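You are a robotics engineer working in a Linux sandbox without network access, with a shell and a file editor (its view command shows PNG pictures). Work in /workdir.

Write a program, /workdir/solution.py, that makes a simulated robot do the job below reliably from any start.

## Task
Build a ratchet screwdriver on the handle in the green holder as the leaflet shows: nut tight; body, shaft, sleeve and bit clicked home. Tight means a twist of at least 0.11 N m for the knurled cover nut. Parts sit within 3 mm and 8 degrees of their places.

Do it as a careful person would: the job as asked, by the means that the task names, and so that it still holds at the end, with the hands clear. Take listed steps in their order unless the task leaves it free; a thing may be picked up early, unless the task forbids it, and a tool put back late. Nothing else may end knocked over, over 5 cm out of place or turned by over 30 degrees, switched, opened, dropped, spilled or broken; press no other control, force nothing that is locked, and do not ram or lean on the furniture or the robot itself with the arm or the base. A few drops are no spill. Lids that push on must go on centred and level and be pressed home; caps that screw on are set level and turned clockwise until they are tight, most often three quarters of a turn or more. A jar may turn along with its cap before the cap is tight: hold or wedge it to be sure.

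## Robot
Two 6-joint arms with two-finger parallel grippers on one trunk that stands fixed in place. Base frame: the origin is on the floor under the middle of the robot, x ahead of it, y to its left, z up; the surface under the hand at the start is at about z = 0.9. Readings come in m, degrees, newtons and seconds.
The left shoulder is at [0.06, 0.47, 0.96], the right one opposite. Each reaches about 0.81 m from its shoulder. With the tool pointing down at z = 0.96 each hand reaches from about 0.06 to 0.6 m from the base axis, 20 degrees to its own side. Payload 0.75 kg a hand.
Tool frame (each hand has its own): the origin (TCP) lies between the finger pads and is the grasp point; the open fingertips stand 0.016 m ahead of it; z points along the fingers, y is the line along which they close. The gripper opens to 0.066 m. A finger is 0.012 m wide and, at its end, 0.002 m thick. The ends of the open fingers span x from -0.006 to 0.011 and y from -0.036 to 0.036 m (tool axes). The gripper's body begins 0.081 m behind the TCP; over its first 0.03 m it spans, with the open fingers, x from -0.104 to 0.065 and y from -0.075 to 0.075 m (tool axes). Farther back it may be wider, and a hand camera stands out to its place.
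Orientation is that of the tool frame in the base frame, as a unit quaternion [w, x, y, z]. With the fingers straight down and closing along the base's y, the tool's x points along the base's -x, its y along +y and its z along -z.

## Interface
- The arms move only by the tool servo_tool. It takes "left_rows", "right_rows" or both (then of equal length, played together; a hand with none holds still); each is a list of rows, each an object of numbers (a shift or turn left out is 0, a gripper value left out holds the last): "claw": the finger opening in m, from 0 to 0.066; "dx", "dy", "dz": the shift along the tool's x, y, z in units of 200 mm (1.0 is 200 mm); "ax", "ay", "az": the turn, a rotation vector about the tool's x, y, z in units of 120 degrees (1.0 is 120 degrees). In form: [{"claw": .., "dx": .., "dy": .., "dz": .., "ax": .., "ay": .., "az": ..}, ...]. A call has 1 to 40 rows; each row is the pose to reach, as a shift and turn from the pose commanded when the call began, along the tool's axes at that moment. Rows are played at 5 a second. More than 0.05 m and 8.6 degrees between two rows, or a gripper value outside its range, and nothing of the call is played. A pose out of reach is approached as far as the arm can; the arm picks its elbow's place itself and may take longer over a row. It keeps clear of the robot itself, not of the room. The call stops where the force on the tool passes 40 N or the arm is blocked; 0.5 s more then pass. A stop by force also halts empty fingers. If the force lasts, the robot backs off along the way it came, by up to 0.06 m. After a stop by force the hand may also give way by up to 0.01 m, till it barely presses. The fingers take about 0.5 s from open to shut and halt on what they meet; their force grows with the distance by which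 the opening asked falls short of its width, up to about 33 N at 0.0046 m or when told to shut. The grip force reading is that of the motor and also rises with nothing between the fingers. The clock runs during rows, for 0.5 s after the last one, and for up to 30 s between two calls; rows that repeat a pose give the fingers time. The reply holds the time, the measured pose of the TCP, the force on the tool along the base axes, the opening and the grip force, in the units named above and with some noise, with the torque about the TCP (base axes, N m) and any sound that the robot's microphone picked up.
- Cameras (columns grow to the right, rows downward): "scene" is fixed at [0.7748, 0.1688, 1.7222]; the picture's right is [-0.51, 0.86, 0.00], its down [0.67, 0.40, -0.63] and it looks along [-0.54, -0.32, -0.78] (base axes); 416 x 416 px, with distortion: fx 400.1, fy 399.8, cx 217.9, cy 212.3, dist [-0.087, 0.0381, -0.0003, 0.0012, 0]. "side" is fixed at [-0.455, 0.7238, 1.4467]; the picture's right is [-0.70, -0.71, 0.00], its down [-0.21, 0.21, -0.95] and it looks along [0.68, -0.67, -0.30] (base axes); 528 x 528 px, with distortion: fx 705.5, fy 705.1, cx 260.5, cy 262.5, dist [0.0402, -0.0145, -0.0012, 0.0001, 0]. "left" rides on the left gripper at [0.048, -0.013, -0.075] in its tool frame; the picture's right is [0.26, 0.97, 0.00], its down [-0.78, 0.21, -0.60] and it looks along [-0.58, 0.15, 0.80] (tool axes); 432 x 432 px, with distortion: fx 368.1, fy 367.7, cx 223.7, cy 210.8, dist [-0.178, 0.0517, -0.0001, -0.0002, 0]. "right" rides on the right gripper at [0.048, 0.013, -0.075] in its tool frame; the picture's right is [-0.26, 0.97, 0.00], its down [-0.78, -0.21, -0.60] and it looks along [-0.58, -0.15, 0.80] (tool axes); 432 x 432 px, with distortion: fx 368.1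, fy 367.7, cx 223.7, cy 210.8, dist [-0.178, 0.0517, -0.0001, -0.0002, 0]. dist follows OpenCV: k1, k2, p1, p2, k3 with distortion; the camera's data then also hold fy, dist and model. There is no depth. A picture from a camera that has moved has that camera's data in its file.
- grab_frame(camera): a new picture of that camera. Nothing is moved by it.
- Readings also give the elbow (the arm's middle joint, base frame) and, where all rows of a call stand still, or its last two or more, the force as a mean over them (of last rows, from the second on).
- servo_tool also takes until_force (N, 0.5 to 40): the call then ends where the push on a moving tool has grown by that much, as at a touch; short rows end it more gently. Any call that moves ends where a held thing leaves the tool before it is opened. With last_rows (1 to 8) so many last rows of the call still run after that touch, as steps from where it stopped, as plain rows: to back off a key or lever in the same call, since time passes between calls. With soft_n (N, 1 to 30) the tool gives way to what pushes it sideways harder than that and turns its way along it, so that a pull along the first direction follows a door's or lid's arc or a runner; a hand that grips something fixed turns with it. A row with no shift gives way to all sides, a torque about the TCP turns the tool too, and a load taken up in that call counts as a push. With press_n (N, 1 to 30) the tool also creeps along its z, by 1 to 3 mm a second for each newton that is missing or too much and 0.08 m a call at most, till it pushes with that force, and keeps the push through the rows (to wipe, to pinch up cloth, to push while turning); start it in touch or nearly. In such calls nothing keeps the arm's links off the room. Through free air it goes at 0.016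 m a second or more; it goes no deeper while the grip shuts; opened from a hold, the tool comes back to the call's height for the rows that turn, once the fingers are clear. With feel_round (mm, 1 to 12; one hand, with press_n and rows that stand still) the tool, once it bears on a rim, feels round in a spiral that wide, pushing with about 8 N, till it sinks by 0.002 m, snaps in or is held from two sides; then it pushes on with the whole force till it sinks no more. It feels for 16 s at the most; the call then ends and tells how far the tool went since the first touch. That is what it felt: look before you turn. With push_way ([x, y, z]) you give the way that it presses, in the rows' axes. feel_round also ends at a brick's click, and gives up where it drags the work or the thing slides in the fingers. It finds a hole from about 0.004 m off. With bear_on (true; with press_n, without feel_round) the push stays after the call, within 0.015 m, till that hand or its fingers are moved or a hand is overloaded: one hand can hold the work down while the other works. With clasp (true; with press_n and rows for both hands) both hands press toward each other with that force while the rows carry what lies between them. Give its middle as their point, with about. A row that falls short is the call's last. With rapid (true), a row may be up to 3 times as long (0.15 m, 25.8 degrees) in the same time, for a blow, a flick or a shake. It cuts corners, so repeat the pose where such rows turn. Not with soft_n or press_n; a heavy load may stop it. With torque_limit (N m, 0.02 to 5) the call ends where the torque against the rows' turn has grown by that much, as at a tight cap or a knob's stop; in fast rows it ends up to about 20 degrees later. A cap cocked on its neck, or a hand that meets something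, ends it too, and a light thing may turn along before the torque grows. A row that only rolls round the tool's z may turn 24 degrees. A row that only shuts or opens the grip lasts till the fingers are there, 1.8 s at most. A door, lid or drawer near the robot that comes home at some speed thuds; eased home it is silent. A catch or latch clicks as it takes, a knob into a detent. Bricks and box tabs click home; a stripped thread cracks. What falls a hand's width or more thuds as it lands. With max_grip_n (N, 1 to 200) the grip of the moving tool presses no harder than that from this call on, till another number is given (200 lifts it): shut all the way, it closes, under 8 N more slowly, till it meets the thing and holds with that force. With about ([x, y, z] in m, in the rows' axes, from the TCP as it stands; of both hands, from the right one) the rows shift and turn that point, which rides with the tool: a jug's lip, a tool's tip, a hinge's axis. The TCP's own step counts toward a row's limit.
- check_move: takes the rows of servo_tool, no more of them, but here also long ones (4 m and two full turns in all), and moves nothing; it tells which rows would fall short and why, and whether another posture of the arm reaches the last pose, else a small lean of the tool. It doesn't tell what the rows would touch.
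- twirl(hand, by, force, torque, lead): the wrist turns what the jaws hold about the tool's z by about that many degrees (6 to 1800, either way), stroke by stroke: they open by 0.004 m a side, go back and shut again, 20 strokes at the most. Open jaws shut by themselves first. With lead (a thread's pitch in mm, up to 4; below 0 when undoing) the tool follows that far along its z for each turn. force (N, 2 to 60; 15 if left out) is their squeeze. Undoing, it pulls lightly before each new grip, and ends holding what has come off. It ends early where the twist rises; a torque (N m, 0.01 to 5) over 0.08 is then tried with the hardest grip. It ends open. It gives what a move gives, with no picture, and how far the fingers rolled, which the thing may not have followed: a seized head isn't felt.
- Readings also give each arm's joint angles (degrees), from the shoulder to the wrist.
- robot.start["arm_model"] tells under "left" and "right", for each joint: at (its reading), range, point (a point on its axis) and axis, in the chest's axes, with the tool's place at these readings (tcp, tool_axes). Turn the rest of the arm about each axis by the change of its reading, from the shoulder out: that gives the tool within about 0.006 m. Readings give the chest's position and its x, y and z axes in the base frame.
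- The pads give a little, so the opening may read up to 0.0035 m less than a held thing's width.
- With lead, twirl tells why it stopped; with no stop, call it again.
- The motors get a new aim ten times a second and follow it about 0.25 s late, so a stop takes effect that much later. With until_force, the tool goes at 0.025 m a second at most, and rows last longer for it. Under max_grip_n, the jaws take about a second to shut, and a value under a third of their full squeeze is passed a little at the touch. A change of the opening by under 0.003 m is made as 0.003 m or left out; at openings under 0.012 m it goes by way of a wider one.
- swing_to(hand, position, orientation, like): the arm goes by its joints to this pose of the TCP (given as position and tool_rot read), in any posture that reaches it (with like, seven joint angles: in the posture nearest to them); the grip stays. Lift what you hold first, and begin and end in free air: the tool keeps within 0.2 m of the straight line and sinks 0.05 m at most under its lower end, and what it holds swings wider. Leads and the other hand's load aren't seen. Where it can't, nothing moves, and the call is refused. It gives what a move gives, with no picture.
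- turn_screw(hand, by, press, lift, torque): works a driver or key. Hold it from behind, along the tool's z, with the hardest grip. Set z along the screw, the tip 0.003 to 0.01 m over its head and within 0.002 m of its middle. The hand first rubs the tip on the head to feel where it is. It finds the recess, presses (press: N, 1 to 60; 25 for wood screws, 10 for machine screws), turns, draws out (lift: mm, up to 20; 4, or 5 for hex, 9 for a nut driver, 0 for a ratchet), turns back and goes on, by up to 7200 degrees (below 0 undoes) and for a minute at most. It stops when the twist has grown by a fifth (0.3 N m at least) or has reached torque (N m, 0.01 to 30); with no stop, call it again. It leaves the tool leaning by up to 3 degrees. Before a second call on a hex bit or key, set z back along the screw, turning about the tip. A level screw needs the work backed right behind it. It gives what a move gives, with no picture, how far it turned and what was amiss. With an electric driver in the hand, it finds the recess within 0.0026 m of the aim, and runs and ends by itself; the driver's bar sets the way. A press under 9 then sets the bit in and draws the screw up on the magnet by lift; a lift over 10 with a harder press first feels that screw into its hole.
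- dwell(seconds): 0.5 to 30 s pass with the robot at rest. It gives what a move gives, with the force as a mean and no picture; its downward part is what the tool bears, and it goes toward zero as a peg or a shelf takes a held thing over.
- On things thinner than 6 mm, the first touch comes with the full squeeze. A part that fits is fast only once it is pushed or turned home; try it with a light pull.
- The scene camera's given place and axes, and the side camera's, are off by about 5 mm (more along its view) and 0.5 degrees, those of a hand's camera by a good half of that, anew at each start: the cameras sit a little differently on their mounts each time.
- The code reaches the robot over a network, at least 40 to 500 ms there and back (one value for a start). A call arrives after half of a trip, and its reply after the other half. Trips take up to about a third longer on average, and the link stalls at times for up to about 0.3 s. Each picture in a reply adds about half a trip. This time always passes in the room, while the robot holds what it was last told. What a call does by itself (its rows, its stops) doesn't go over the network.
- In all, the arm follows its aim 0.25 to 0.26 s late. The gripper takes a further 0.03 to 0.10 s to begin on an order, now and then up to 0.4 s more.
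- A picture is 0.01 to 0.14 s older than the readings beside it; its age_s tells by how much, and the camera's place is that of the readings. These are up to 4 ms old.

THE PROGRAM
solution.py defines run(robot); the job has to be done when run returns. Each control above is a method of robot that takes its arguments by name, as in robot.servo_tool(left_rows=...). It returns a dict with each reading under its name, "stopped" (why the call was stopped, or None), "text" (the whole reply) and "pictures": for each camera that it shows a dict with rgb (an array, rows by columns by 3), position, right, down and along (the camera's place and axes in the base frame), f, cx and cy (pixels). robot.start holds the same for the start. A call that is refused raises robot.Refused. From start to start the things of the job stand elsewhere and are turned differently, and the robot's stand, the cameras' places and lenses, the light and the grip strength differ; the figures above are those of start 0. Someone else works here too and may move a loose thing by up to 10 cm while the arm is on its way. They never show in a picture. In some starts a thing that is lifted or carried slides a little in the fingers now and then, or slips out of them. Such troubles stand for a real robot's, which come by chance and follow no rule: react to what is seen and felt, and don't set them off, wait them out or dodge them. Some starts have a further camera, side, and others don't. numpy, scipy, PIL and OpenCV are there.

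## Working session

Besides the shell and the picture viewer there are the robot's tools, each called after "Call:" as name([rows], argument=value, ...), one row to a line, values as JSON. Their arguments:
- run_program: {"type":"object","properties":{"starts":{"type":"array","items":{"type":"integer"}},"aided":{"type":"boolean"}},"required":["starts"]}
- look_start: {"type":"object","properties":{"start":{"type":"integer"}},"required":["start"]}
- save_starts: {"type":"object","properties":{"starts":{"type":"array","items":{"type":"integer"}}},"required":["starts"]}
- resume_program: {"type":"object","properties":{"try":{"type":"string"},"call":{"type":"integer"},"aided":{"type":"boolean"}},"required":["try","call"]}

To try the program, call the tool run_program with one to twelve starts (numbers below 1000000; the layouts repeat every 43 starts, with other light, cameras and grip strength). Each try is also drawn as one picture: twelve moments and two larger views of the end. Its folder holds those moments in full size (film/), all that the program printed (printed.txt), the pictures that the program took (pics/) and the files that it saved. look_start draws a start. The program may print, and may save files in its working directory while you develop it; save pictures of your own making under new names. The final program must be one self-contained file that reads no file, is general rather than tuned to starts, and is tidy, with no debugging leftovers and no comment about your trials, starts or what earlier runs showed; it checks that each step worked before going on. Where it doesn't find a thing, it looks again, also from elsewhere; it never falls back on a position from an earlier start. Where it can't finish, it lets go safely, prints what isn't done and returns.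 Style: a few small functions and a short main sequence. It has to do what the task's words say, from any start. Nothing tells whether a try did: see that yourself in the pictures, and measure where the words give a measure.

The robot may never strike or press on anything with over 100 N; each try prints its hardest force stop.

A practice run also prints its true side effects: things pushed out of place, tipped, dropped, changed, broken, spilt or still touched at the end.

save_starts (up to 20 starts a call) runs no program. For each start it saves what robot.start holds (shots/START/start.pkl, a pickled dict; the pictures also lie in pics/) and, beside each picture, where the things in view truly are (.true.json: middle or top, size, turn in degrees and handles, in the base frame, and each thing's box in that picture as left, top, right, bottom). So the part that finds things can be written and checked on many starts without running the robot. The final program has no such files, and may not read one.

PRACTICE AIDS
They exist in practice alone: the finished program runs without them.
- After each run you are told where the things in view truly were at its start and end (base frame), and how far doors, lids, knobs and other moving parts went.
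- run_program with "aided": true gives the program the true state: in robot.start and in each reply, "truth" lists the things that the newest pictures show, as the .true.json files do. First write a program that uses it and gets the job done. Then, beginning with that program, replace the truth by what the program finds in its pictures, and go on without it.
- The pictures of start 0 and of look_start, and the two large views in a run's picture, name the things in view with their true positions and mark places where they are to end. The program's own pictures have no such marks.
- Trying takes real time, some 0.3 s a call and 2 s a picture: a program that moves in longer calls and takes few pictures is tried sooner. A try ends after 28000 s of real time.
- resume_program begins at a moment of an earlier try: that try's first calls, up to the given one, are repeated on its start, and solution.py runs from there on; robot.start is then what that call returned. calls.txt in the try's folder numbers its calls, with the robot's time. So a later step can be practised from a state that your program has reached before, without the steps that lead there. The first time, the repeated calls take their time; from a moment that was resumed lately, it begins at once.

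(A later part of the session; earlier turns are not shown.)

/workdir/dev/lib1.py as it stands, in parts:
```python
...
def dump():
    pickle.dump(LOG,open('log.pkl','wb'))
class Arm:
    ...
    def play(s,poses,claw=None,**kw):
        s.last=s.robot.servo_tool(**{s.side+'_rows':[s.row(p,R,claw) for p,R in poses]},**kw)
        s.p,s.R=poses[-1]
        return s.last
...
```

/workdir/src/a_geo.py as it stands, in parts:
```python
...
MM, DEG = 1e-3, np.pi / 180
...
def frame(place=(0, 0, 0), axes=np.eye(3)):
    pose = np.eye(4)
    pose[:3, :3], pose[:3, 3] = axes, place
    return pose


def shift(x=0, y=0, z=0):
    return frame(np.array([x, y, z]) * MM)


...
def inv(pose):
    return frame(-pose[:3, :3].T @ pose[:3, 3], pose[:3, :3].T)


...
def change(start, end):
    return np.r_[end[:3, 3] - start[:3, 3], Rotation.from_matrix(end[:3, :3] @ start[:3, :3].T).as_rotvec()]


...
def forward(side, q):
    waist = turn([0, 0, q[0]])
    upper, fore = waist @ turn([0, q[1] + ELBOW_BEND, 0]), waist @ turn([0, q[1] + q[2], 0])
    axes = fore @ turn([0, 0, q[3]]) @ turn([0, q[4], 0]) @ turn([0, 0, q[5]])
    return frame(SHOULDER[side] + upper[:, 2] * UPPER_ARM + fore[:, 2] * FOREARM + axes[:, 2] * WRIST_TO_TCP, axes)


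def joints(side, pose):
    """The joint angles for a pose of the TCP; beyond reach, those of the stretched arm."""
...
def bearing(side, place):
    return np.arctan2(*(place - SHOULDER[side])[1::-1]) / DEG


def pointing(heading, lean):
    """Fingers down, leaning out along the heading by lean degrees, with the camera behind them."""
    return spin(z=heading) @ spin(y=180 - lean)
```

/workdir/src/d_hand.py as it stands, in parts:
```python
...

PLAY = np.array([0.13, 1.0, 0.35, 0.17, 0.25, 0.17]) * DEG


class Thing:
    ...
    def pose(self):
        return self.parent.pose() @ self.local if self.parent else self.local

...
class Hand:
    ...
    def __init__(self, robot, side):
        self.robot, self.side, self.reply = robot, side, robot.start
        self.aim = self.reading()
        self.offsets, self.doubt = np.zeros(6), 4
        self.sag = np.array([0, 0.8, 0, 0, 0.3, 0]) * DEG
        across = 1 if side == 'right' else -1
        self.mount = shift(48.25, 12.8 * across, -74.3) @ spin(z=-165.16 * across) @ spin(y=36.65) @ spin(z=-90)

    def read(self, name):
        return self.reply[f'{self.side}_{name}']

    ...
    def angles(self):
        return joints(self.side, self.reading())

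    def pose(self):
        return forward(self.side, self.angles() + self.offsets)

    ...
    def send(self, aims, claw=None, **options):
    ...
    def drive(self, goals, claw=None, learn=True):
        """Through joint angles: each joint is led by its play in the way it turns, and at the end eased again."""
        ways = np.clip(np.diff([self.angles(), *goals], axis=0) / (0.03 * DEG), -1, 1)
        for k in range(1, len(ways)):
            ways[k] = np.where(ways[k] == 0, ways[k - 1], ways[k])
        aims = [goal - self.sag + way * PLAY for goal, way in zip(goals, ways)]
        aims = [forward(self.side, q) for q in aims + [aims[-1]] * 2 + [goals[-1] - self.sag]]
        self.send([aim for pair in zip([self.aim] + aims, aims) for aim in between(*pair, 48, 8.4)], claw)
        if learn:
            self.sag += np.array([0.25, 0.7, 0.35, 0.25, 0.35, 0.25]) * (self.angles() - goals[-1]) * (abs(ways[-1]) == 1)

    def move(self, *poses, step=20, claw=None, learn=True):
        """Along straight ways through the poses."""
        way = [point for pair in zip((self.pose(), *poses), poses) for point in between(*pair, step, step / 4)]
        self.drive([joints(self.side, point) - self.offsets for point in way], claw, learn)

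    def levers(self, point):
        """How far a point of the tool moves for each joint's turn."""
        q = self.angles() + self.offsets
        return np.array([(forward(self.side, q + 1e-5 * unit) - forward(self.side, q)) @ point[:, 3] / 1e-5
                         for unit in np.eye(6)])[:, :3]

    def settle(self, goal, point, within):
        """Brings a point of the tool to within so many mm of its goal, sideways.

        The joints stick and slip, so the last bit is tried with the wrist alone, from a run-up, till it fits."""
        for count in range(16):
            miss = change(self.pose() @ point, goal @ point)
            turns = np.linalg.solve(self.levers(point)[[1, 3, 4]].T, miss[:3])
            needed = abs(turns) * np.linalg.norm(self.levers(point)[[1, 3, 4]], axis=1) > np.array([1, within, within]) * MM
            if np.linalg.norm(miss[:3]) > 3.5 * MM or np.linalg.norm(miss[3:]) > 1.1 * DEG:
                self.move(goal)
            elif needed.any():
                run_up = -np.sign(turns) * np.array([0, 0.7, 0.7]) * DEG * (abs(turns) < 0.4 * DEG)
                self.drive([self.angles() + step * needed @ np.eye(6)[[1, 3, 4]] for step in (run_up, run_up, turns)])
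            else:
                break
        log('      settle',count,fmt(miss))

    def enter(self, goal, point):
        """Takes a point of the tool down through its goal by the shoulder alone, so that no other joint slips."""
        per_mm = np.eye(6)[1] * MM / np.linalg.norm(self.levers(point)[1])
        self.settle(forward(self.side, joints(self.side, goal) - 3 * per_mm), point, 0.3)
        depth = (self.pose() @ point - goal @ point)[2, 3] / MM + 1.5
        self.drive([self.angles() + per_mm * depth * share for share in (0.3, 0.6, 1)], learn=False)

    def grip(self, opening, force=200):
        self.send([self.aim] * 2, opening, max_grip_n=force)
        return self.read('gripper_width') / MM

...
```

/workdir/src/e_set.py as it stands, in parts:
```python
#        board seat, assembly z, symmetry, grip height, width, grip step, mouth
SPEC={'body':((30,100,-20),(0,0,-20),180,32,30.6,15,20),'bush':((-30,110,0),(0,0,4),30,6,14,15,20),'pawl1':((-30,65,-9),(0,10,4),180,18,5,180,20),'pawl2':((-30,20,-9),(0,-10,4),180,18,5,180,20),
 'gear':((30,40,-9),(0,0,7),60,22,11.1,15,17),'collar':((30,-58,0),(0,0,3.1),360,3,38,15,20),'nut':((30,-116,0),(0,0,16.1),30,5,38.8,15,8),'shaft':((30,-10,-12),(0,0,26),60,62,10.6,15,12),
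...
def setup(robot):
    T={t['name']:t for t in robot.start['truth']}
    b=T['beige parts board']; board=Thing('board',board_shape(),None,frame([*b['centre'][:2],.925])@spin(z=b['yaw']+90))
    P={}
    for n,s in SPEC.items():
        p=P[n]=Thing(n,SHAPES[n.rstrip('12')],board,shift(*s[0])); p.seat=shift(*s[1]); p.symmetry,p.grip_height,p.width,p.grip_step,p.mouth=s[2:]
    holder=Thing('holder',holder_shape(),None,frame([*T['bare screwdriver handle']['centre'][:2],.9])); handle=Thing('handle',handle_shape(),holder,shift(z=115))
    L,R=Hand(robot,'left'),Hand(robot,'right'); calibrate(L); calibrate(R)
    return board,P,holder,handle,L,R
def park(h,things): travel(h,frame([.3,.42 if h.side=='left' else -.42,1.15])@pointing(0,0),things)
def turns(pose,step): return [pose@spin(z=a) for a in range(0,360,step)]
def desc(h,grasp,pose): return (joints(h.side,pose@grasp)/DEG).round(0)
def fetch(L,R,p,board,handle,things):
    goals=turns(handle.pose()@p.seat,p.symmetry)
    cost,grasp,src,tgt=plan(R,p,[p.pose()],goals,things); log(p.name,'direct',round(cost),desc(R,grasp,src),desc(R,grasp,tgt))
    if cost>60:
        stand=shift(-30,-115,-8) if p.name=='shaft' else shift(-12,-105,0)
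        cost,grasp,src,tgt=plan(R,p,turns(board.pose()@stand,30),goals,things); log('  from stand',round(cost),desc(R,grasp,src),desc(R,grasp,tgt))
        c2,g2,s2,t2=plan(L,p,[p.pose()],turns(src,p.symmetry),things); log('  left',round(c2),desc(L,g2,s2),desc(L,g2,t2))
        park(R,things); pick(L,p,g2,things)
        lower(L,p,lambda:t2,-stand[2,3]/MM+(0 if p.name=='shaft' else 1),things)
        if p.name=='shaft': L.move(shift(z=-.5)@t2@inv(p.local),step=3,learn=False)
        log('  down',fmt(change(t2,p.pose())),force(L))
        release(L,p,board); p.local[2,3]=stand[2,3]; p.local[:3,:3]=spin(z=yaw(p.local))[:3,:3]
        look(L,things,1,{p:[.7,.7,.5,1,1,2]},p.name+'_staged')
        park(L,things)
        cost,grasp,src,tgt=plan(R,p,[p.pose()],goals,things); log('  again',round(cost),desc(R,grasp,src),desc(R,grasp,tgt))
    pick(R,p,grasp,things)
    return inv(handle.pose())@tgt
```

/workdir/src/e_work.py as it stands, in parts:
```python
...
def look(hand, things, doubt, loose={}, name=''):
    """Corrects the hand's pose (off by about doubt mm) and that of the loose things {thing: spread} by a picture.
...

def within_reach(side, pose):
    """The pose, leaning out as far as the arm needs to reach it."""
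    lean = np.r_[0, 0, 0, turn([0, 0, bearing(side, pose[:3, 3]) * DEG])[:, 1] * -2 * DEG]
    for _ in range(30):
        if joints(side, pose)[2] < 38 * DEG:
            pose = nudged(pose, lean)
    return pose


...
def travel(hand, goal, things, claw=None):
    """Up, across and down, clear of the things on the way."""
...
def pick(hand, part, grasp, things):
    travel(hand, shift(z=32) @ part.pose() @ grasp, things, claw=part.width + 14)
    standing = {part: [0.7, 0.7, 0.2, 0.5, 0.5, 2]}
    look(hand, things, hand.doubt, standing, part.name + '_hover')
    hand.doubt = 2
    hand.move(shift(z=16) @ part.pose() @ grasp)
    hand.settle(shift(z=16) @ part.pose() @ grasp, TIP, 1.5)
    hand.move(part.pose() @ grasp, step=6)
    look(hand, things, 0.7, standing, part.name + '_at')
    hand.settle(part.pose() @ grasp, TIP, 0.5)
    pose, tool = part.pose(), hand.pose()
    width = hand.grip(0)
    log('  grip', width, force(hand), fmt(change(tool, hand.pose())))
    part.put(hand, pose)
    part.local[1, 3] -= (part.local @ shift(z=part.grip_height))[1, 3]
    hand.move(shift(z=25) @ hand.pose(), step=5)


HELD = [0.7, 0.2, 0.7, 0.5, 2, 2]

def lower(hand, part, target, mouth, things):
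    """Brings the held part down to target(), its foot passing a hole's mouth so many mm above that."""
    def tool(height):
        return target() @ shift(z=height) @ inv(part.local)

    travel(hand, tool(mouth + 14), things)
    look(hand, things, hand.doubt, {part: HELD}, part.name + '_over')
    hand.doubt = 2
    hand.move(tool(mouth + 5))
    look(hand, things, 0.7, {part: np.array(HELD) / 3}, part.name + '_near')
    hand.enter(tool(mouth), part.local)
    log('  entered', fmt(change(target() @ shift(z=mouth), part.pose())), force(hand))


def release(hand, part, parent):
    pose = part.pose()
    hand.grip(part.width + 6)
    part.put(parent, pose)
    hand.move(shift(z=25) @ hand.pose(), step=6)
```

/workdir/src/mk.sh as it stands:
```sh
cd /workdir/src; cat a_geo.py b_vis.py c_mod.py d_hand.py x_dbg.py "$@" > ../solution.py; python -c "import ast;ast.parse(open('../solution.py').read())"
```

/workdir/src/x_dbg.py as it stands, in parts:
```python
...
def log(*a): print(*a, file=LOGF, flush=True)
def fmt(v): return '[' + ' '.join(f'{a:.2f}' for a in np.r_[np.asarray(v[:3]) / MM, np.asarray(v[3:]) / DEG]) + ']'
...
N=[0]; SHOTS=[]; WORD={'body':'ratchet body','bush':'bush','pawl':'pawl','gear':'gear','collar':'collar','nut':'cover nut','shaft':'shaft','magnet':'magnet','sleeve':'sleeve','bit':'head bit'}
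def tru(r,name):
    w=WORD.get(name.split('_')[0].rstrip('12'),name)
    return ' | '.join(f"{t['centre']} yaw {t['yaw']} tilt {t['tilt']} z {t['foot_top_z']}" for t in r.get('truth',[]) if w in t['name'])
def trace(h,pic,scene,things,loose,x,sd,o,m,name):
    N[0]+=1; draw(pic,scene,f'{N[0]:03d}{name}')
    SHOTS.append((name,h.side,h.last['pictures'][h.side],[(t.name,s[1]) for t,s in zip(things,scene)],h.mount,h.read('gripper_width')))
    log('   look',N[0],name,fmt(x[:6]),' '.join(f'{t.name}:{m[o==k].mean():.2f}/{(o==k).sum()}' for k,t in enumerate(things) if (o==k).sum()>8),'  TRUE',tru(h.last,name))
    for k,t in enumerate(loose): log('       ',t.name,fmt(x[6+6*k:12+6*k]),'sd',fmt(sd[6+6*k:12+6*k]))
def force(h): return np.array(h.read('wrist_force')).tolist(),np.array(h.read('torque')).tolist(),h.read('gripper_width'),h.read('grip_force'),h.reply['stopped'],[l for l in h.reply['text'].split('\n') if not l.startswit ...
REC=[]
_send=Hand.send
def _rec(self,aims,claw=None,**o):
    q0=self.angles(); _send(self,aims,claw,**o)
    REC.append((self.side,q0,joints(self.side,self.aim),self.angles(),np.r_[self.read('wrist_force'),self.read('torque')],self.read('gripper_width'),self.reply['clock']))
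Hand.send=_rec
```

```bash
cd /workdir; cat > dev/stiff.py <<'E'
import sys,pickle,os
exec(open('/workdir/src/a_geo.py').read())
np.set_printoptions(suppress=True,linewidth=200,precision=3)
n0,REC=pickle.load(open(sys.argv[1],'rb'))
def jac(side,q): return np.array([change(forward(side,q),forward(side,q+1e-5*u))/1e-5 for u in np.eye(6)])
D=np.array([(a-q)/DEG for s,q0,a,q,w,*_ in REC]); T=np.array([jac(s,q)@w for s,q0,a,q,w,*_ in REC])
for j in range(6):
    for nm,sl in (('push',slice(n0,None)),('free',slice(0,n0))):
        A=np.c_[D[sl,j],np.ones(len(D[sl]))]; c=np.linalg.lstsq(A,-T[sl,j],rcond=None)[0]; print(j,nm,'K Nm/deg',c,'res',(A@c+T[sl,j]).std().round(3),'range',D[sl,j].min().round(2),D[sl,j].max().round(2))
E
python dev/stiff.py runs/012_start3/rec.pkl; tail -32 runs/012_start3/log.txt | cut -c1-170
```

```text
0 push K Nm/deg [ 2.409 -0.548] res 0.378 range -0.47 0.74
0 free K Nm/deg [ 0.173 -0.058] res 0.301 range -0.86 1.26
1 push K Nm/deg [ 2.649 -0.275] res 1.605 range -0.19 2.33
1 free K Nm/deg [ 0.194 -0.273] res 0.617 range -1.5 0.46
2 push K Nm/deg [5.583 0.212] res 1.265 range -1.38 1.03
2 free K Nm/deg [ 0.598 -0.121] res 1.006 range -0.43 0.37
3 push K Nm/deg [0.862 0.228] res 0.181 range -1.53 1.06
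3 free K Nm/deg [-0.035 -0.048] res 0.111 range -1.07 0.59
4 push K Nm/deg [ 1.822 -0.11 ] res 0.806 range -2.06 1.33
4 free K Nm/deg [0.522 0.142] res 0.541 range -0.49 0.25
5 push K Nm/deg [ 0.06  -0.001] res 0.037 range -0.04 0.9
5 free K Nm/deg [ 0.016 -0.007] res 0.022 range -0.71 1.16
0 0 [-0.09  0.92  0.04  0.03 -0.04  0.06] ([-4.0, -4.5, 1.8], [0.03, -0.14, 0.01], 0.0298, 32.7, None, [])
0 -0.5 [-0.24  0.96  0.02 -0.24 -0.    0.18] ([-0.6, 1.5, 8.6], [-0.13, 0.23, 0.04], 0.0298, 33.5, None, [])
0 -1 [-0.42  0.87  0.16 -0.76 -0.17  0.14] ([-6.1, -1.2, 1.7], [0.17, -0.04, 0.0], 0.0298, 33.1, None, [])
0 0 [ 0.32  0.89  0.07 -0.47  0.07  0.18] ([0.5, 0.9, 8.5], [-0.08, 0.26, 0.01], 0.0296, 32.3, None, [])
1 0.5 [ 0.32  2.08  0.1  -0.47  0.09  0.17] ([-3.7, -2.8, 11.4], [-0.16, 0.15, 0.0], 0.0296, 32.7, None, [])
1 1 [ 0.21  2.33  0.16 -0.42  0.2   0.26] ([-5.7, -5.7, 12.1], [0.08, -0.04, 0.03], 0.0296, 31.9, None, [])
1 0 [ 0.19 -0.19  0.29 -0.44 -0.02  0.24] ([3.6, 2.3, 5.5], [0.13, -0.07, 0.01], 0.0296, 31.8, None, [])
1 0 [ 0.2  -0.17  0.27 -0.44 -0.02  0.25] ([2.2, 2.6, 4.0], [0.09, -0.09, 0.01], 0.0296, 32.0, None, [])
2 0.5 [ 0.17  0.43  0.85 -0.41  0.41  0.22] ([4.2, 2.5, 8.5], [0.16, -0.23, 0.01], 0.0296, 32.1, None, [])
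2 1 [ 0.31  0.93  1.03 -0.42  0.77  0.37] ([8.1, 8.0, 13.5], [0.11, -0.13, 0.0], 0.0296, 32.2, None, [])
2 0 [ 0.28  0.31 -0.38 -0.31 -0.24  0.41] ([-6.2, -5.9, -5.2], [0.07, -0.04, -0.03], 0.0296, 32.1, None, [])
2 -0.5 [ 0.3   0.31 -0.7  -0.45 -0.44  0.5 ] ([-6.6, -8.1, -7.2], [0.05, 0.02, 0.05], 0.0296, 31.6, None, [])
2 -1 [ 0.15 -0.03 -1.38 -0.26 -0.72  0.33] ([-11.9, -11.2, -14.0], [0.04, 0.07, 0.07], 0.0296, 31.6, None, [])
2 0 [ 0.17  0.28  0.32 -0.33  0.04  0.52] ([1.3, 2.0, 2.3], [-0.03, 0.08, -0.01], 0.0296, 31.5, None, [])
3 0.5 [ 0.37  0.28  0.29  0.45 -0.    0.23] ([2.8, -1.1, 0.9], [0.0, -0.25, 0.04], 0.0296, 31.6, None, [])
3 1 [ 0.74  0.26  0.26  1.06 -0.01  0.43] ([3.1, -3.0, -0.5], [-0.03, -0.38, 0.09], 0.0296, 32.2, None, [])
3 0 [ 0.14  0.26  0.15 -0.48 -0.09  0.04] ([-1.6, -1.2, -1.8], [0.2, -0.1, 0.05], 0.0296, 31.7, None, [])
3 -0.5 [-0.04  0.28  0.17 -1.13 -0.07  0.07] ([-2.2, 0.3, 1.6], [0.1, 0.2, 0.01], 0.0296, 32.2, None, [])
3 -1 [-0.47  0.28  0.15 -1.53 -0.07  0.04] ([-3.6, 3.1, 2.0], [0.21, 0.31, 0.01], 0.0296, 32.4, None, [])
3 0 [ 0.05  0.24  0.13  0.21 -0.08  0.28] ([1.5, 1.3, 1.4], [-0.12, 0.05, 0.02], 0.0296, 32.0, None, [])
4 0.5 [ 0.21  0.27  0.06 -0.33  0.77  0.53] ([2.8, 2.8, 1.6], [0.2, -0.31, 0.0], 0.0296, 31.6, None, [])
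4 1 [ 0.26  0.25  0.08 -0.19  1.33  0.57] ([5.6, 5.3, -4.9], [0.23, -0.41, 0.04], 0.0298, 31.7, None, [])
4 0 [ 0.27  0.21  0.16 -0.2  -0.71  0.39] ([-1.2, -1.5, 0.3], [-0.17, 0.2, 0.0], 0.0296, 31.9, None, [])
4 -0.5 [ 0.25  0.19  0.09 -0.37 -1.29  0.45] ([-4.4, -4.5, 3.0], [-0.37, 0.33, 0.07], 0.0296, 31.9, None, [])
4 -1 [ 0.14  0.2  -0.05 -0.45 -2.06  0.26] ([-10.8, -9.2, 5.7], [-0.26, 0.59, 0.1], 0.0298, 32.2, None, [])
4 0 [ 0.15  0.22  0.06 -0.52  0.05  0.46] ([-1.4, -0.8, -2.3], [0.23, -0.19, 0.02], 0.0296, 32.1, None, [])
5 0.5 [ 0.21  0.31 -0.13 -0.34  0.27  0.65] ([0.8, 1.6, 0.8], [0.0, 0.03, 0.03], 0.0296, 32.2, None, [])
5 1 [ 0.22  0.24 -0.05 -0.33  0.18  0.9 ] ([0.7, 2.0, 1.0], [-0.06, -0.03, 0.04], 0.0296, 31.8, None, [])
5 0 [ 0.17  0.27 -0.11 -0.26  0.23  0.36] ([-0.4, 1.0, 0.9], [0.05, -0.07, 0.0], 0.0296, 32.2, None, [])
5 -0.5 [ 0.23  0.28 -0.14 -0.44  0.24  0.45] ([0.5, 2.2, 1.6], [-0.02, -0.04, -0.05], 0.0296, 32.0, None, [])
5 -1 [ 0.19  0.27 -0.17 -0.46  0.25  0.07] ([-0.5, 2.1, 1.2], [0.04, 0.0, -0.05], 0.0296, 31.8, None, [])
5 0 [ 0.2   0.25 -0.09 -0.41  0.15  0.5 ] ([0.8, 1.6, 0.2], [0.0, -0.02, 0.03], 0.0296, 32.8, None, [])
```

```bash
cd /workdir/src; python - <<'E'
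s=open('d_hand.py').read()
s=s.replace("""PLAY = np.array([0.13, 1.0, 0.35, 0.17, 0.25, 0.17]) * DEG
""","""PLAY = np.array([0.13, 1.1, 0.35, 0.17, 0.25, 0.17]) * DEG
STIFFNESS = np.array([2.4, 2.65, 4.5, 0.9, 1.5, 0.15]) / DEG
""")
s=s.replace("""        self.sag = np.array([0, 0.8, 0, 0, 0.3, 0]) * DEG
""","""        self.sag, self.play = np.array([0, 0.8, 0, 0, 0.3, 0]) * DEG, PLAY.copy()
""")
s=s.replace("way * PLAY for","way * self.play for")
s=s.replace("""            self.sag += np.array([0.25, 0.7, 0.35, 0.25, 0.35, 0.25]) * (self.angles() - goals[-1]) * (abs(ways[-1]) == 1)
""","""            lesson = np.array([0.25, 0.7, 0.35, 0.25, 0.35, 0.25]) * (self.angles() - goals[-1]) * (abs(ways[-1]) == 1)
            DRV.append((self.side,goals[-1],ways[-1],self.sag.copy(),self.play.copy(),self.angles(),q0))
            self.sag += 0.65 * lesson
            self.play = np.clip(self.play - 0.35 * lesson * ways[-1], 0.5 * PLAY, 1.7 * PLAY)
""")
s=s.replace("""        ways = np.clip(""","""        q0=self.angles()
        ways = np.clip(""")
i=s.index("    def enter("); j=s.index("    def grip(")
s=s[:i]+'''    def height(self, point):
        return (self.pose() @ point)[2, 3] / MM

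    def enter(self, goal, point, beyond):
        """Takes a point of the tool down through its goal by the shoulder alone, so that no other joint slips."""
        per_mm = np.eye(6)[1] * MM / np.linalg.norm(self.levers(point)[1])
        self.settle(forward(self.side, joints(self.side, goal) - 3 * per_mm), point, 0.3)
        for extra in (0, 1.5, 3):
            rest = self.height(point) - goal[2, 3] / MM + beyond
            if rest > 0.5:
                self.drive([self.angles() + per_mm * (rest + extra) * share for share in (0.3, 0.6, 1)], learn=False)
                log('      enter',extra,round(self.height(point) - goal[2, 3] / MM,2))

    def press(self, point, force):
        """Pushes straight down with a point of the tool, each joint led by its share of the load, and eases again."""
        rest = self.angles() - self.sag
        load = -self.levers(point)[:, 2] * force / STIFFNESS + np.eye(6)[1] * self.play
        self.send([forward(self.side, rest + load * share) for share in (0.2, 0.4, 0.6, 0.8, 1, 1, 1, 1)])
        heard = self.reply['text']
        log('      press',force,((self.angles()-self.sag-rest)/DEG).round(2),globals()['force'](self))
        rest = self.angles() - self.sag
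        self.send([forward(self.side, rest + load * share) for share in (0.6, 0.3, 0)])
        return heard

'''+s[j:]
s=s.replace("        log('      settle',count,fmt(miss))","        if count>9: log('      settle',count,fmt(miss))")
open('d_hand.py','w').write(s)
s=open('e_work.py').read()
s=s.replace("def lower(hand, part, target, mouth, things):","def lower(hand, part, target, mouth, beyond, things):").replace("hand.enter(tool(mouth), part.local)","hand.enter(tool(mouth), part.local, beyond)")
s=s.replace("    log('  grip', width, force(hand), fmt(change(tool, hand.pose())))\n","    log('  grip', round(width,1))\n")
open('e_work.py','w').write(s)
s=open('x_dbg.py').read()
s=s.replace("""    for k,t in enumerate(loose): log('       ',t.name,fmt(x[6+6*k:12+6*k]),'sd',fmt(sd[6+6*k:12+6*k]))
""","")
s=s.replace("""    log('   look',N[0],name,fmt(x[:6]),' '.join(f'{t.name}:{m[o==k].mean():.2f}/{(o==k).sum()}' for k,t in enumerate(things) if (o==k).sum()>8),'  TRUE',tru(h.last,name))
""","""    log('   look',N[0],name,fmt(x[:6]),'all %.2f'%m.mean(),*[f'{t.name}:{m[o==things.index(t)].mean():.2f}/{(o==things.index(t)).sum()} '+fmt(x[6+6*k:12+6*k]) for k,t in enumerate(loose)],'TRUE',tru(h.last,name))
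""").replace("{a:.2f}","{a:.1f}")
s=s.replace("""f"{t['centre']} yaw {t['yaw']} tilt {t['tilt']} z {t['foot_top_z']}\"""","""f"{t['centre'][:2]} y{t['yaw']:.0f} t{t['tilt']} z{t['foot_top_z']}\"""")
s=s.replace("REC=[]","REC=[]; DRV=[]")
s=s.replace("return np.array(h.read('wrist_force')).tolist(),np.array(h.read('torque')).tolist(),h.read('gripper_width'),h.read('grip_force'),h.reply['stopped'],[l for l in h.reply['text'].split('\\n') if not l.startswith(('left','right','chest','clock'))]",
 "return ' '.join(map(str,(list(h.read('wrist_force')),list(h.read('torque')),h.read('gripper_width'),h.reply['stopped'] or '',*[l for l in h.reply['text'].split('\\n') if not l.startswith(('left','right','chest','clock'))])))")
s+='''
class Counted:
    def __init__(s,r): s.r=r; s.n=0; s.start=r.start; s.Refused=r.Refused
    def __getattr__(s,k):
        def f(**a): s.n+=1; return getattr(s.r,k)(**a)
        return f
def save(name,robot,hands,things):
    pickle.dump(([{k:v for k,v in h.__dict__.items() if k not in('robot','last')} for h in hands],[(t.name,getattr(t.parent,'name',getattr(t.parent,'side',None)),t.local) for t in things],robot.n),open(f'state_{name}.pkl','wb')); log('SAVED',name,'call',robot.n)
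def load(path,robot,hands,things):
    H,T,robot.n=pickle.load(open(path,'rb')); by={**{t.name:t for t in things},**{h.side:h for h in hands},None:None}
    for h,d in zip(hands,H): h.__dict__.update(d)
    for n,p,l in T: by[n].parent,by[n].local=by[p],l
'''
open('x_dbg.py','w').write(s)
s=open('e_set.py').read()
s=s.replace("stand=shift(-30,-115,-8) if p.name=='shaft' else shift(-12,-105,0)","stand=shift(-30,-115,-8) if p.name=='shaft' else shift(-24,-129,0)")
s=s.replace("lower(L,p,lambda:t2,-stand[2,3]/MM+(0 if p.name=='shaft' else 1),things)","lower(L,p,lambda:t2,-stand[2,3]/MM,1.5,things)")
s=s.replace("        log('  down',fmt(change(t2,p.pose())),force(L))\n","        if p.name=='shaft': L.press(p.local,4); log('  down',fmt(change(t2,p.pose())),force(L))\n")
s=s.replace("4),180,18,5","4),180,16,5")
open('e_set.py','w').write(s)
E
cat > e15.py <<'E'
def run(robot):
    robot=Counted(robot)
    board,P,holder,handle,L,R=setup(robot); things=[board,holder,handle]+list(P.values())
    park(L,things)
    travel(R,frame(handle.pose()[:3,3]+[0,0,.06])@pointing(bearing('right',handle.pose()[:3,3]),10),things); look(R,things,4,{},'handle'); R.doubt=2
    for n,depth in (('body',1),('bush',16),('pawl1',7),('pawl2',7),('gear',4),('collar',0),('nut',6)):
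        p=P[n]; seat=fetch(L,R,p,board,handle,things); tgt=lambda:handle.pose()@seat
        if n=='nut': save('nut',robot,(L,R),things); break
        lower(R,p,tgt,p.mouth,2,things)
        R.move(tgt()@shift(z=depth)@inv(p.local),step=3,learn=False); log('  down',fmt(change(tgt(),p.pose())),force(R))
        if n=='body':
            for k in (5,10,15,20,25,30):
                t=R.press(p.local,k); log('  push',k,fmt(change(tgt(),p.pose())))
                if 'heard' in t: break
        look(R,things,.7,{p:HELD},n+'_down')
        release(R,p,handle); p.local=seat
        look(R,things,1,{p:[.4,.4,2,.7,.7,2]},n+'_left')
    pickle.dump(SHOTS,open('shots.pkl','wb')); pickle.dump(DRV,open('drv.pkl','wb'))
E
sh mk.sh e_work.py e_set.py e15.py
```

```text
(no output)
```

Call:
run_program(starts=[3], aided=true)

```text
start 3: the program ran to its end; ended at 1026 s after 606 calls; force stops 7, the hardest at 47 N; side effects: ss deep21 tipped; ss deep21 was pushed out of place; ss short10 was pushed out of place; ss short19 was pushed out of place; picture: runs/013_start3/film.png
truly, at the start (base frame, m): small bronze bush middle [0.332, 0.205, 0.931], turned -90.0 degrees; steel pawl middle [0.332, 0.16, 0.929], turned -90.0 degrees; steel pawl middle [0.332, 0.115, 0.929], turned -90.0 degrees; ratchet gear middle [0.392, 0.136, 0.932], turned -90.0 degrees; fluted selector collar middle [0.392, 0.038, 0.932], turned -90.0 degrees; rod magnet middle [0.332, 0.07, 0.928], turned -90.0 degrees; ratchet body middle [0.392, 0.196, 0.927], turned -90.0 degrees; knurled cover nut middle [0.392, -0.02, 0.934], turned -90.0 degrees; screwdriver shaft middle [0.392, 0.086, 0.95], turned -90.0 degrees; bit holder sleeve middle [0.332, 0.025, 0.94], turned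 -90.0 degrees; new cross-head bit middle [0.356, -0.079, 0.903], turned -97.0 degrees; bare screwdriver handle middle [0.373, -0.17, 0.962], turned -90.0 degrees; beige parts board middle [0.362, 0.095, 0.912], turned -90.0 degrees; screwdriver leaflet middle [0.571, -0.199, 1.033], turned -86.0 degrees
truly, at the end (base frame, m): small bronze bush middle [0.373, -0.17, 1.025], turned -93.0 degrees; steel pawl middle [0.373, -0.16, 1.033], turned 91.0 degrees; steel pawl middle [0.372, -0.18, 1.033], turned -91.0 degrees; ratchet gear middle [0.338, -0.034, 0.94], turned -120.0 degrees; fluted selector collar middle [0.392, 0.038, 0.932], turned -90.0 degrees; rod magnet middle [0.332, 0.07, 0.928], turned -90.0 degrees; ratchet body middle [0.373, -0.17, 1.017], turned -91.0 degrees; knurled cover nut middle [0.392, -0.02, 0.934], turned -90.0 degrees; screwdriver shaft middle [0.392, 0.086, 0.95], turned -90.0 degrees; bit holder sleeve middle [0.332, 0.025, 0.94], turned -90.0 degrees; new cross-head bit middle [0.411, -0.097, 0.903], turned -97.0 degrees; deep nineteen millimetre socket middle [0.374, -0.581, 0.938], turned -100.0 degrees; short twelve millimetre socket middle [0.313, -0.639, 0.919], turned -96.0 degrees; short nineteen millimetre socket middle [0.268, -0.633, 0.919], turned -92.0 degrees; short ten millimetre socket middle [0.343, -0.674, 0.919], turned 32.0 degrees; short twenty-two millimetre socket middle [0.383, -0.638, 0.919], turned -94.0 degrees
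solution.py:482: RuntimeWarning: Mean of empty slice.
  log('   look',N[0],name,fmt(x[:6]),'all %.2f'%m.mean(),*[f'{t.name}:{m[o==things.index(t)].mean():.2f}/{(o==things.index(t)).sum()} '+fmt(x[6+6*k:12+6*k]) for k,t in enumerate(loose)],'TRUE',tru(h.last,name))
  ret = ret.dtype.type(ret / rcount)
```

```bash
cd /workdir; grep -v -e _hover -e _at -e _over runs/013_start3/log.txt | cut -c1-200
```

```text
   look 1 handle [0.4 -2.8 -0.1 1.2 1.8 1.2] all 0.77 TRUE [0.373, -0.17] y-90 t0 z[0.908, 1.015]
body direct 462 [64. 64. 11. -3. 96. 19.] [44.  8. 84.  0. 78. -1.]
  from stand 3 [58. 26. 70. -2. 74. 14.] [44.  8. 84.  0. 78. -1.]
  left 17 [-36.   5. 106. -10.  51.  30.] [-61.  31.  63.   0.  66.  -1.]
  grip 29.8
   look 5 body_near [0.4 -0.0 0.1 -0.0 0.1 -0.0] all 0.68 body:0.74/297 [-0.0 0.0 0.0 -0.0 0.0 0.0] TRUE [0.337, -0.034] y-90 t1 z[0.927, 0.972]
  entered [-0.1 0.0 2.6 0.0 -0.4 0.3] [3.6, -7.0, 1.0] [0.17, 0.15, 0.03] 0.0298 
   look 6 body_staged [-0.4 0.0 0.6 -0.1 0.1 0.1] all 0.69 body:0.71/267 [-0.5 0.2 -0.9 -0.2 -0.5 -0.0] TRUE [0.337, -0.033] y-90 t0 z[0.925, 0.969]
  again 3 [59. 26. 70. -3. 74. 14.] [44.  8. 84.  0. 78. -1.]
  grip 29.6
   look 10 body_near [-0.0 0.1 0.2 -0.0 0.0 -0.0] all 0.73 body:0.75/280 [-0.0 -0.0 0.1 -0.0 0.0 -0.0] TRUE [0.373, -0.169] y-90 t0 z[1.021, 1.065]
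  entered [-0.3 -0.2 3.7 0.3 0.8 0.1] [2.3, 2.4, 0.0] [-0.08, 0.15, 0.01] 0.0296 
  down [0.7 -0.0 1.9 0.2 -0.1 -0.0] [1.1, 0.0, -0.7] [0.14, -0.06, -0.01] 0.0296 
      press 5 [-0.07  0.17  0.08  0.11 -0.05 -0.07] [-3.8, -3.7, 4.6] [0.09, -0.1, -0.02] 0.0296 
  push 5 [0.9 -0.0 0.4 0.2 0.2 -0.1]
      press 10 [-0.01 -0.01  0.13  0.   -0.12 -0.  ] [-1.1, -1.5, 15.6] [0.02, 0.05, 0.0] 0.0296 
  push 10 [0.7 -0.1 0.2 0.2 0.2 -0.1]
      press 15 [-0.12  0.49  0.32  0.13  0.01 -0.12] [0.9, 1.3, 17.2] [-0.04, 0.08, -0.01] 0.0298 
  push 15 [0.2 -1.2 -5.2 -0.1 1.0 0.1]
      press 20 [-0.17  0.6   0.16  0.25  0.02 -0.29] [0.7, 0.5, 28.5] [-0.03, 0.26, 0.0] 0.0296  heard: snap
  push 20 [-0.3 -1.7 -10.2 -0.3 1.7 0.3]
   look 11 body_down [-0.1 0.6 0.5 0.1 -0.0 -0.0] all 0.44 body:0.28/260 [-0.2 -0.1 0.0 -0.5 -0.3 0.3] TRUE [0.373, -0.171] y-91 t1 z[0.995, 1.04]
   look 12 body_left [0.3 -0.3 -0.1 -0.1 0.3 0.1] all 0.71 body:0.70/279 [0.2 0.4 -0.4 0.1 0.3 -0.9] TRUE [0.373, -0.17] y-91 t0 z[0.995, 1.039]
bush direct 619 [68. 64. 11.  2. 90. -7.] [ 40.   6.  87.   9.  75. -37.]
  from stand 162 [59. 24. 80. -4. 62. 15.] [ 40.   6.  87.   9.  75. -37.]
  left 14 [-44.  -4. 119.  -0.  45.   1.] [-59.  32.  66.  -6.  62.  18.]
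  grip 12.9
   look 16 bush_near [0.1 0.3 0.3 0.0 0.0 0.0] all 0.64 bush:0.88/84 [-0.0 0.0 0.0 0.0 -0.0 -0.0] TRUE [0.339, -0.032] y-120 t0 z[0.928, 0.94]
  entered [-0.0 -0.4 2.9 0.2 0.0 0.0] [2.6, -5.1, 0.6] [0.15, 0.01, 0.02] 0.0129 
   look 17 bush_staged [-0.1 -0.5 -0.9 0.2 -0.4 0.3] all 0.65 bush:0.85/98 [0.2 -0.3 -0.4 0.2 -0.0 -0.0] TRUE [0.338, -0.034] y-120 t0 z[0.925, 0.937]
  again 162 [59. 23. 80. -4. 62. 15.] [ 40.   6.  87.   9.  75. -37.]
  grip 12.9
   look 21 bush_near [-0.2 0.2 0.1 0.1 0.1 0.1] all 0.72 bush:0.69/88 [0.0 0.0 -0.0 0.0 -0.0 -0.2] TRUE [0.372, -0.171] y-90 t2 z[1.046, 1.059]
  entered [-0.6 -0.6 3.9 0.7 -0.0 0.2] [1.8, 1.4, -0.1] [0.01, 0.03, -0.02] 0.0131 
  down [0.3 0.6 16.2 0.2 0.1 0.2] [1.8, 2.4, 1.5] [-0.02, 0.06, 0.01] 0.0131 
   look 22 bush_down [-0.0 0.2 -0.2 -0.0 -0.2 0.0] all 0.73 bush:0.71/77 [-0.0 -0.0 0.1 0.2 -0.3 -0.9] TRUE [0.373, -0.169] y-92 t2 z[1.036, 1.048]
   look 23 bush_left [0.1 -0.3 0.3 0.0 0.1 -0.1] all 0.74 bush:0.64/40 [0.0 0.1 0.6 -0.0 -0.0 -0.0] TRUE [0.373, -0.169] y-92 t0 z[1.019, 1.031]
pawl1 direct 527 [ 68.  63.  11.  -5. 103.  67.] [46. 14. 73. -4. 89. 46.]
  from stand 65 [57. 26. 73.  0. 71. -3.] [48. 11. 77. -7. 85. 48.]
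  left 40 [-57.   6. 106.  20.  58. -66.] [-55.  41.  49. -18.  82.  67.]
  grip 3.7
   look 27 pawl1_near [0.2 0.2 -0.1 0.0 -0.0 -0.0] all 0.81 pawl1:0.58/28 [0.1 0.0 0.0 -0.0 -0.0 -0.1] TRUE [0.338, -0.034] y150 t1 z[0.927, 0.954] | [0.332, 0.115] y-90 t0 z[0.916, 0.943]
      settle 15 [0.6 -0.3 0.9 -0.1 0.3 -0.6]
  entered [-0.6 0.6 2.5 0.1 -0.5 0.3] [0.2, 0.0, 0.0] [0.11, 0.14, -0.06] 0.0037 
   look 28 pawl1_staged [-0.2 0.3 -0.1 0.0 -0.0 -0.0] all 0.78 pawl1:0.70/65 [0.3 -0.2 0.2 0.4 0.4 1.0] TRUE [0.337, -0.033] y151 t0 z[0.925, 0.952] | [0.332, 0.115] y-90 t0 z[0.916, 0.943]
  again 65 [58. 26. 73.  0. 70. -4.] [48. 11. 77. -7. 85. 48.]
  grip 3.7
   look 32 pawl1_near [0.3 0.1 0.0 0.1 -0.1 -0.0] all 0.65 pawl1:0.62/20 [-0.0 0.0 -0.0 -0.0 -0.0 0.1] TRUE [0.373, -0.16] y90 t0 z[1.047, 1.074] | [0.332, 0.115] y-90 t0 z[0.916, 0.943]
  entered [-0.2 -0.4 3.8 0.2 -0.5 0.0] [-0.9, -1.6, -2.7] [0.14, -0.07, -0.02] 0.0037 
  down [0.6 1.5 7.9 0.2 -0.0 -0.1] [3.8, 4.6, 3.2] [-0.1, 0.14, -0.03] 0.0037 
   look 33 pawl1_down [-0.7 -0.7 -0.0 0.2 -0.1 -0.1] all 0.65 pawl1:0.59/4 [0.0 0.0 0.0 -0.0 -0.1 0.2] TRUE [0.373, -0.159] y90 t0 z[1.027, 1.054] | [0.332, 0.115] y-90 t0 z[0.916, 0.943]
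   look 34 pawl1_left [0.6 0.6 -0.1 -0.3 0.2 0.0] all 0.63 pawl1:0.66/29 [-0.0 -0.4 -0.4 0.5 -0.1 0.8] TRUE [0.373, -0.16] y92 t0 z[1.019, 1.046] | [0.332, 0.115] y-90 t0 z[0.916, 0.943]
pawl2 direct 522 [ 68.  62.  11.  -9. 102.  65.] [  40.   19.   67.    7.  102. -139.]
  from stand 59 [57. 26. 73.  0. 71. -3.] [  40.   19.   67.    7.  102. -139.]
  left 40 [-60.  13.  97.  20.  62. -69.] [-55.  41.  49. -18.  82.  67.]
  grip 3.7
   look 38 pawl2_near [0.1 0.2 -0.3 -0.0 0.1 -0.0] all 0.81 pawl2:0.66/25 [-0.0 0.0 -0.0 -0.0 0.1 -0.1] TRUE [0.373, -0.16] y92 t0 z[1.019, 1.046] | [0.338, -0.034] y150 t2 z[0.929, 0.956]
      settle 15 [-0.5 1.6 -0.2 0.3 -0.2 0.1]
  entered [0.7 0.3 1.4 0.0 -0.1 -0.3] [3.6, -4.1, 1.7] [0.12, 0.04, -0.07] 0.0037 
   look 39 pawl2_staged [-0.2 0.1 0.1 0.0 -0.0 -0.0] all 0.78 pawl2:0.68/65 [0.1 0.3 0.2 0.4 0.1 1.0] TRUE [0.373, -0.16] y92 t0 z[1.019, 1.046] | [0.339, -0.034] y150 t0 z[0.925, 0.952]
  again 59 [57. 26. 73.  0. 71. -3.] [  40.   19.   67.    7.  102. -139.]
  grip 3.7
   look 43 pawl2_near [-0.1 -0.1 -0.3 0.0 -0.1 -0.1] all 0.67 pawl2:0.65/20 [-0.0 0.0 -0.0 -0.0 0.0 0.1] TRUE [0.373, -0.16] y92 t0 z[1.019, 1.046] | [0.371, -0.18] y-90 t1 z[1.043, 1.07]
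  entered [-0.5 -0.3 3.6 0.3 -0.2 -0.1] [2.3, 2.2, 0.7] [0.03, 0.03, 0.03] 0.0037 
  down [0.4 -0.4 5.7 0.0 0.3 0.2] [-3.2, -3.6, -4.2] [0.16, -0.12, -0.04] 0.0037 
   look 44 pawl2_down [0.2 0.4 -0.1 -0.1 0.3 0.2] all 0.64 pawl2:0.40/2 [0.1 0.0 0.0 -0.0 -0.1 0.2] TRUE [0.372, -0.16] y91 t0 z[1.019, 1.046] | [0.372, -0.181] y-90 t1 z[1.023, 1.05]
   look 45 pawl2_left [-0.3 -0.1 0.4 0.2 -0.3 -0.1] all 0.67 pawl2:0.61/29 [0.1 0.0 -0.4 0.2 0.1 -1.2] TRUE [0.373, -0.16] y91 t0 z[1.019, 1.046] | [0.372, -0.18] y-91 t0 z[1.019, 1.046]
gear direct 314 [ 55.  53.  34.  25.  61. -41.] [ 28.  -1.  99.  39.  66. -74.]
  from stand 5 [58. 26. 71. -2. 72. 14.] [ 41.   9.  79.   6.  84. -34.]
  left 14 [-48.  12.  97.   8.  52. -22.] [-61.  31.  65.   0.  64.  -1.]
  grip 9.7
   look 49 gear_near [-0.0 0.1 -0.0 0.1 0.0 -0.1] all 0.65 gear:0.63/76 [0.0 0.0 -0.0 -0.0 -0.1 0.0] TRUE [0.337, -0.034] y-120 t2 z[0.93, 0.962]
  entered [0.3 -0.2 2.3 0.4 -0.4 -0.2] [-1.6, 2.8, -1.1] [-0.01, -0.02, -0.01] 0.0097 
   look 50 gear_staged [0.0 -0.3 -0.5 -0.2 -0.4 0.4] all 0.68 gear:0.68/95 [0.2 -0.2 -0.1 -0.2 -1.2 0.2] TRUE [0.338, -0.034] y-120 t0 z[0.925, 0.956]
  again 5 [59. 27. 71. -4. 73. 15.] [ 41.   9.  79.   6.  84. -34.]
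      settle 15 [-166.2 635.0 -22.1 -5.5 15.2 -113.3]
      settle 15 [-149.4 652.5 -47.0 -3.9 19.0 -108.9]
  grip 0.0
   look 54 gear_near [0.0 0.0 0.0 0.0 0.0 0.0] all nan gear:nan/0 [0.0 0.0 0.0 0.0 0.0 0.0] TRUE [0.338, -0.034] y-120 t0 z[0.925, 0.956]
      settle 15 [-463.1 29.5 -351.0 -79.5 7.9 69.9]
  entered [184.9 -102.9 176.6 79.2 -8.4 -70.6] [2.6, -3.8, -1.8] [-0.01, -0.02, 0.22] 0.0  stops so far: 3, the hardest at 45 N
  down [171.8 -258.4 471.4 84.8 40.2 -67.1] [11.2, -10.3, -1.2] [0.1, -0.02, -0.17] 0.0  stops so far: 3, the hardest at 45 N
   look 55 gear_down [0.0 0.0 0.0 0.0 0.0 0.0] all nan gear:nan/0 [0.0 0.0 0.0 0.0 0.0 0.0] TRUE [0.338, -0.034] y-120 t0 z[0.925, 0.956]
   look 56 gear_left [0.0 0.0 0.0 0.0 0.0 0.0] all nan gear:nan/0 [0.0 0.0 0.0 0.0 0.0 0.0] TRUE [0.338, -0.034] y-120 t0 z[0.925, 0.956]
collar direct 21 [59. 36. 62. -7. 58. 16.] [ 43.  -2. 100.   1.  57.  -2.]
      settle 15 [311.1 986.7 -12.7 -54.7 69.6 -154.7]
      settle 15 [137.7 992.5 22.1 4.6 -13.4 -73.4]
  grip 0.0
   look 60 collar_near [0.0 0.0 0.0 0.0 0.0 0.0] all nan collar:nan/0 [0.0 0.0 0.0 0.0 0.0 0.0] TRUE [0.392, 0.038] y-90 t0 z[0.925, 0.938]
      settle 15 [202.1 288.3 443.9 16.1 23.1 13.1]
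  entered [-439.8 -127.2 -468.3 -12.8 -28.0 -12.1] [-0.5, 0.7, -1.2] [-0.18, 0.08, 0.03] 0.0  stops so far: 9, the hardest at 47 N
  down [-891.5 -523.6 -538.6 -3.2 -37.6 37.7] [-1.6, 13.6, 2.2] [-0.18, -0.05, -0.01] 0.0  stops so far: 9, the hardest at 47 N
   look 61 collar_down [0.0 0.0 0.0 0.0 0.0 0.0] all nan collar:nan/0 [0.0 0.0 0.0 0.0 0.0 0.0] TRUE [0.392, 0.038] y-90 t0 z[0.925, 0.938]
   look 62 collar_left [0.0 0.0 0.0 0.0 0.0 0.0] all nan collar:nan/0 [0.0 0.0 0.0 0.0 0.0 0.0] TRUE [0.392, 0.038] y-90 t0 z[0.925, 0.938]
nut direct 9 [53. 32. 66.  2. 67. -8.] [46.  5. 87. -4. 74. 16.]
      settle 15 [637.8 954.2 -147.0 87.4 -66.0 131.4]
      settle 15 [18.4 859.7 10.3 -32.4 -11.5 163.3]
  grip 0.0
SAVED nut call 606
```

```bash
cd /workdir; ls runs/013_start3 | grep -v jpg; grep -n -i -E "short|stop|refus|limit" runs/013_start3/calls.txt | head -5 | cut -c1-400; sed -n '1,3p' runs/013_start3/calls.txt | cut -c1-600; python - <<'E'
import pickle,numpy as np
np.set_printoptions(suppress=True,linewidth=200,precision=1)
D=pickle.load(open('runs/013_start3/drv.pkl','rb'))
for i,(s,g,w,sag,pl,q,q0) in enumerate(D):
    if abs(g-q).max()>.05:
        for s,g,w,sag,pl,q,q0 in D[i-1:i+2]: print(s,np.degrees(q0),np.degrees(g),np.degrees(q),np.degrees(sag))
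        break
E
```

```text
calls.txt
drv.pkl
film
film.png
log.txt
pics
printed.txt
shots.pkl
solution.py
state_nut.pkl
1 3.9 s servo_tool
2 7.2 s servo_tool
3 7.3 s grab_frame
right [  40.8   18.2   66.4    5.   101.6 -137.5] [  40.8   19.1   60.1    5.2  106.9 -136.8] [  40.9   19.5   59.7    5.4  107.2 -136.7] [-0.1  0.5 -0.3  0.2  0.2 -0.1]
right [  40.9   19.5   59.7    5.4  107.2 -136.7] [ 13.2 -20.   93.8  -2.6 104.8  13.9] [  38.3   10.1   70.8    1.8  106.5 -175.3] [-0.1  0.7 -0.3  0.2  0.2 -0.1]
left [-11.5 -19.3  91.8   0.4 107.5 -12.5] [-48.1  11.3  91.6   8.4  59.1 -22.2] [-48.1  11.1  91.3   8.2  59.4 -22.2] [ 0.   0.8 -0.1  0.4  0.1 -0.1]
```

```bash
cd /workdir/src; python - <<'E'
s=open('d_hand.py').read()
i=s.index("    def move("); j=s.index("    def levers(")
s=s[:i]+'''    def move(self, *poses, step=20, claw=None, learn=True):
        """Along straight ways through the poses, turning as the joints would."""
        way = []
        for start, end in zip((self.pose(), *poses), poses):
            first, last = joints(self.side, start), joints(self.side, end)
            count = int(max(np.linalg.norm(end[:3, 3] - start[:3, 3]) / MM, 4 * abs(last - first).max() / DEG) / step) + 1
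            for share in np.arange(1, count + 1) / count:
                place, axes = start[:3, 3] * (1 - share) + end[:3, 3] * share, forward(self.side, first + (last - first) * share)
                way.append(joints(self.side, frame(place, axes[:3, :3])) - self.offsets)
        self.drive(way, claw, learn)

'''+s[j:]
s=s.replace("goal[2, 3] / MM","(goal @ point)[2, 3] / MM")
s=s.replace("        if learn:\n","        assert abs(self.angles() - goals[-1]).max() < 6 * DEG\n        if learn:\n")
open('d_hand.py','w').write(s)
s=open('e_work.py').read()
s+='''

def push_home(hand, part, opening, things):
    """Presses on the part's top with the lower corner of the fingertips till it clicks."""
    corner, top = shift(8.8, 0, 16), shift(z=part.height)
    tool = within_reach(hand.side, frame((part.pose() @ top)[:3, 3]) @ pointing(60, 3) @ inv(corner), 58)
    tool = frame((part.pose() @ top)[:3, 3], tool[:3, :3]) @ inv(corner)
    hand.move(shift(z=20) @ tool)
    hand.move(shift(z=6) @ tool, claw=opening)
    look(hand, things, 1.5, {part: [0.3, 0.3, 2, 0.5, 0.5, 1]}, part.name + '_push')
    hand.enter(frame((part.pose() @ top)[:3, 3], tool[:3, :3]) @ inv(corner), corner, 1.5)
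    for force in (12, 18, 23, 27):
        if 'heard' in hand.press(corner, force):
            break
    hand.move(shift(z=25) @ hand.pose(), step=6)
'''
s=s.replace("def within_reach(side, pose):","def within_reach(side, pose, elbow=38):").replace("[2] < 38 * DEG","[2] < elbow * DEG")
open('e_work.py','w').write(s)
s=open('e_set.py').read()
s=s.replace("def fetch(L,R,p,board,handle,things):\n    goals=turns(handle.pose()@p.seat,p.symmetry)","def fetch(L,R,p,board,handle,things,depth):\n    goals=turns(handle.pose()@p.seat@shift(z=depth),p.symmetry)")
s=s.replace("return inv(handle.pose())@tgt","return inv(handle.pose())@tgt@shift(z=-depth)")
s=s.replace("; p.seat=","; p.height=dict(body=44,bush=12,pawl=27,gear=31,collar=13,nut=18,shaft=74,magnet=14,sleeve=30)[n.rstrip('12')]; p.seat=")
s+='''
def fit_part(L,R,p,board,handle,things,depth):
    n=p.name; seat=fetch(L,R,p,board,handle,things,depth); tgt=lambda:handle.pose()@seat
    lower(R,p,tgt,p.mouth,2,things)
    R.move(tgt()@shift(z=depth)@inv(p.local),step=3,learn=False); log('  down',fmt(change(tgt(),p.pose())),force(R))
    release(R,p,handle); p.local=seat
    look(R,things,1,{p:[.4,.4,3,.7,.7,2]},n+'_left')
    if n in('body','shaft','sleeve'):
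        push_home(R,p,21 if n=='body' else 0,things); p.local=seat; look(R,things,1,{p:[.4,.4,3,.7,.7,2]},n+'_pushed')
'''
open('e_set.py','w').write(s)
E
cat > e15.py <<'E'
def run(robot):
    robot=Counted(robot)
    board,P,holder,handle,L,R=setup(robot); things=[board,holder,handle]+list(P.values())
    park(L,things)
    travel(R,frame(handle.pose()[:3,3]+[0,0,.06])@pointing(bearing('right',handle.pose()[:3,3]),10),things); look(R,things,4,{},'handle'); R.doubt=2
    for n,depth in (('body',1),('bush',16),('pawl1',7),('pawl2',7),('gear',4),('collar',0)):
        fit_part(L,R,P[n],board,handle,things,depth)
    save('nut',robot,(L,R),things)
    pickle.dump(SHOTS,open('shots.pkl','wb')); pickle.dump(DRV,open('drv.pkl','wb'))
E
sh mk.sh e_work.py e_set.py e15.py
```

```text
(no output)
```

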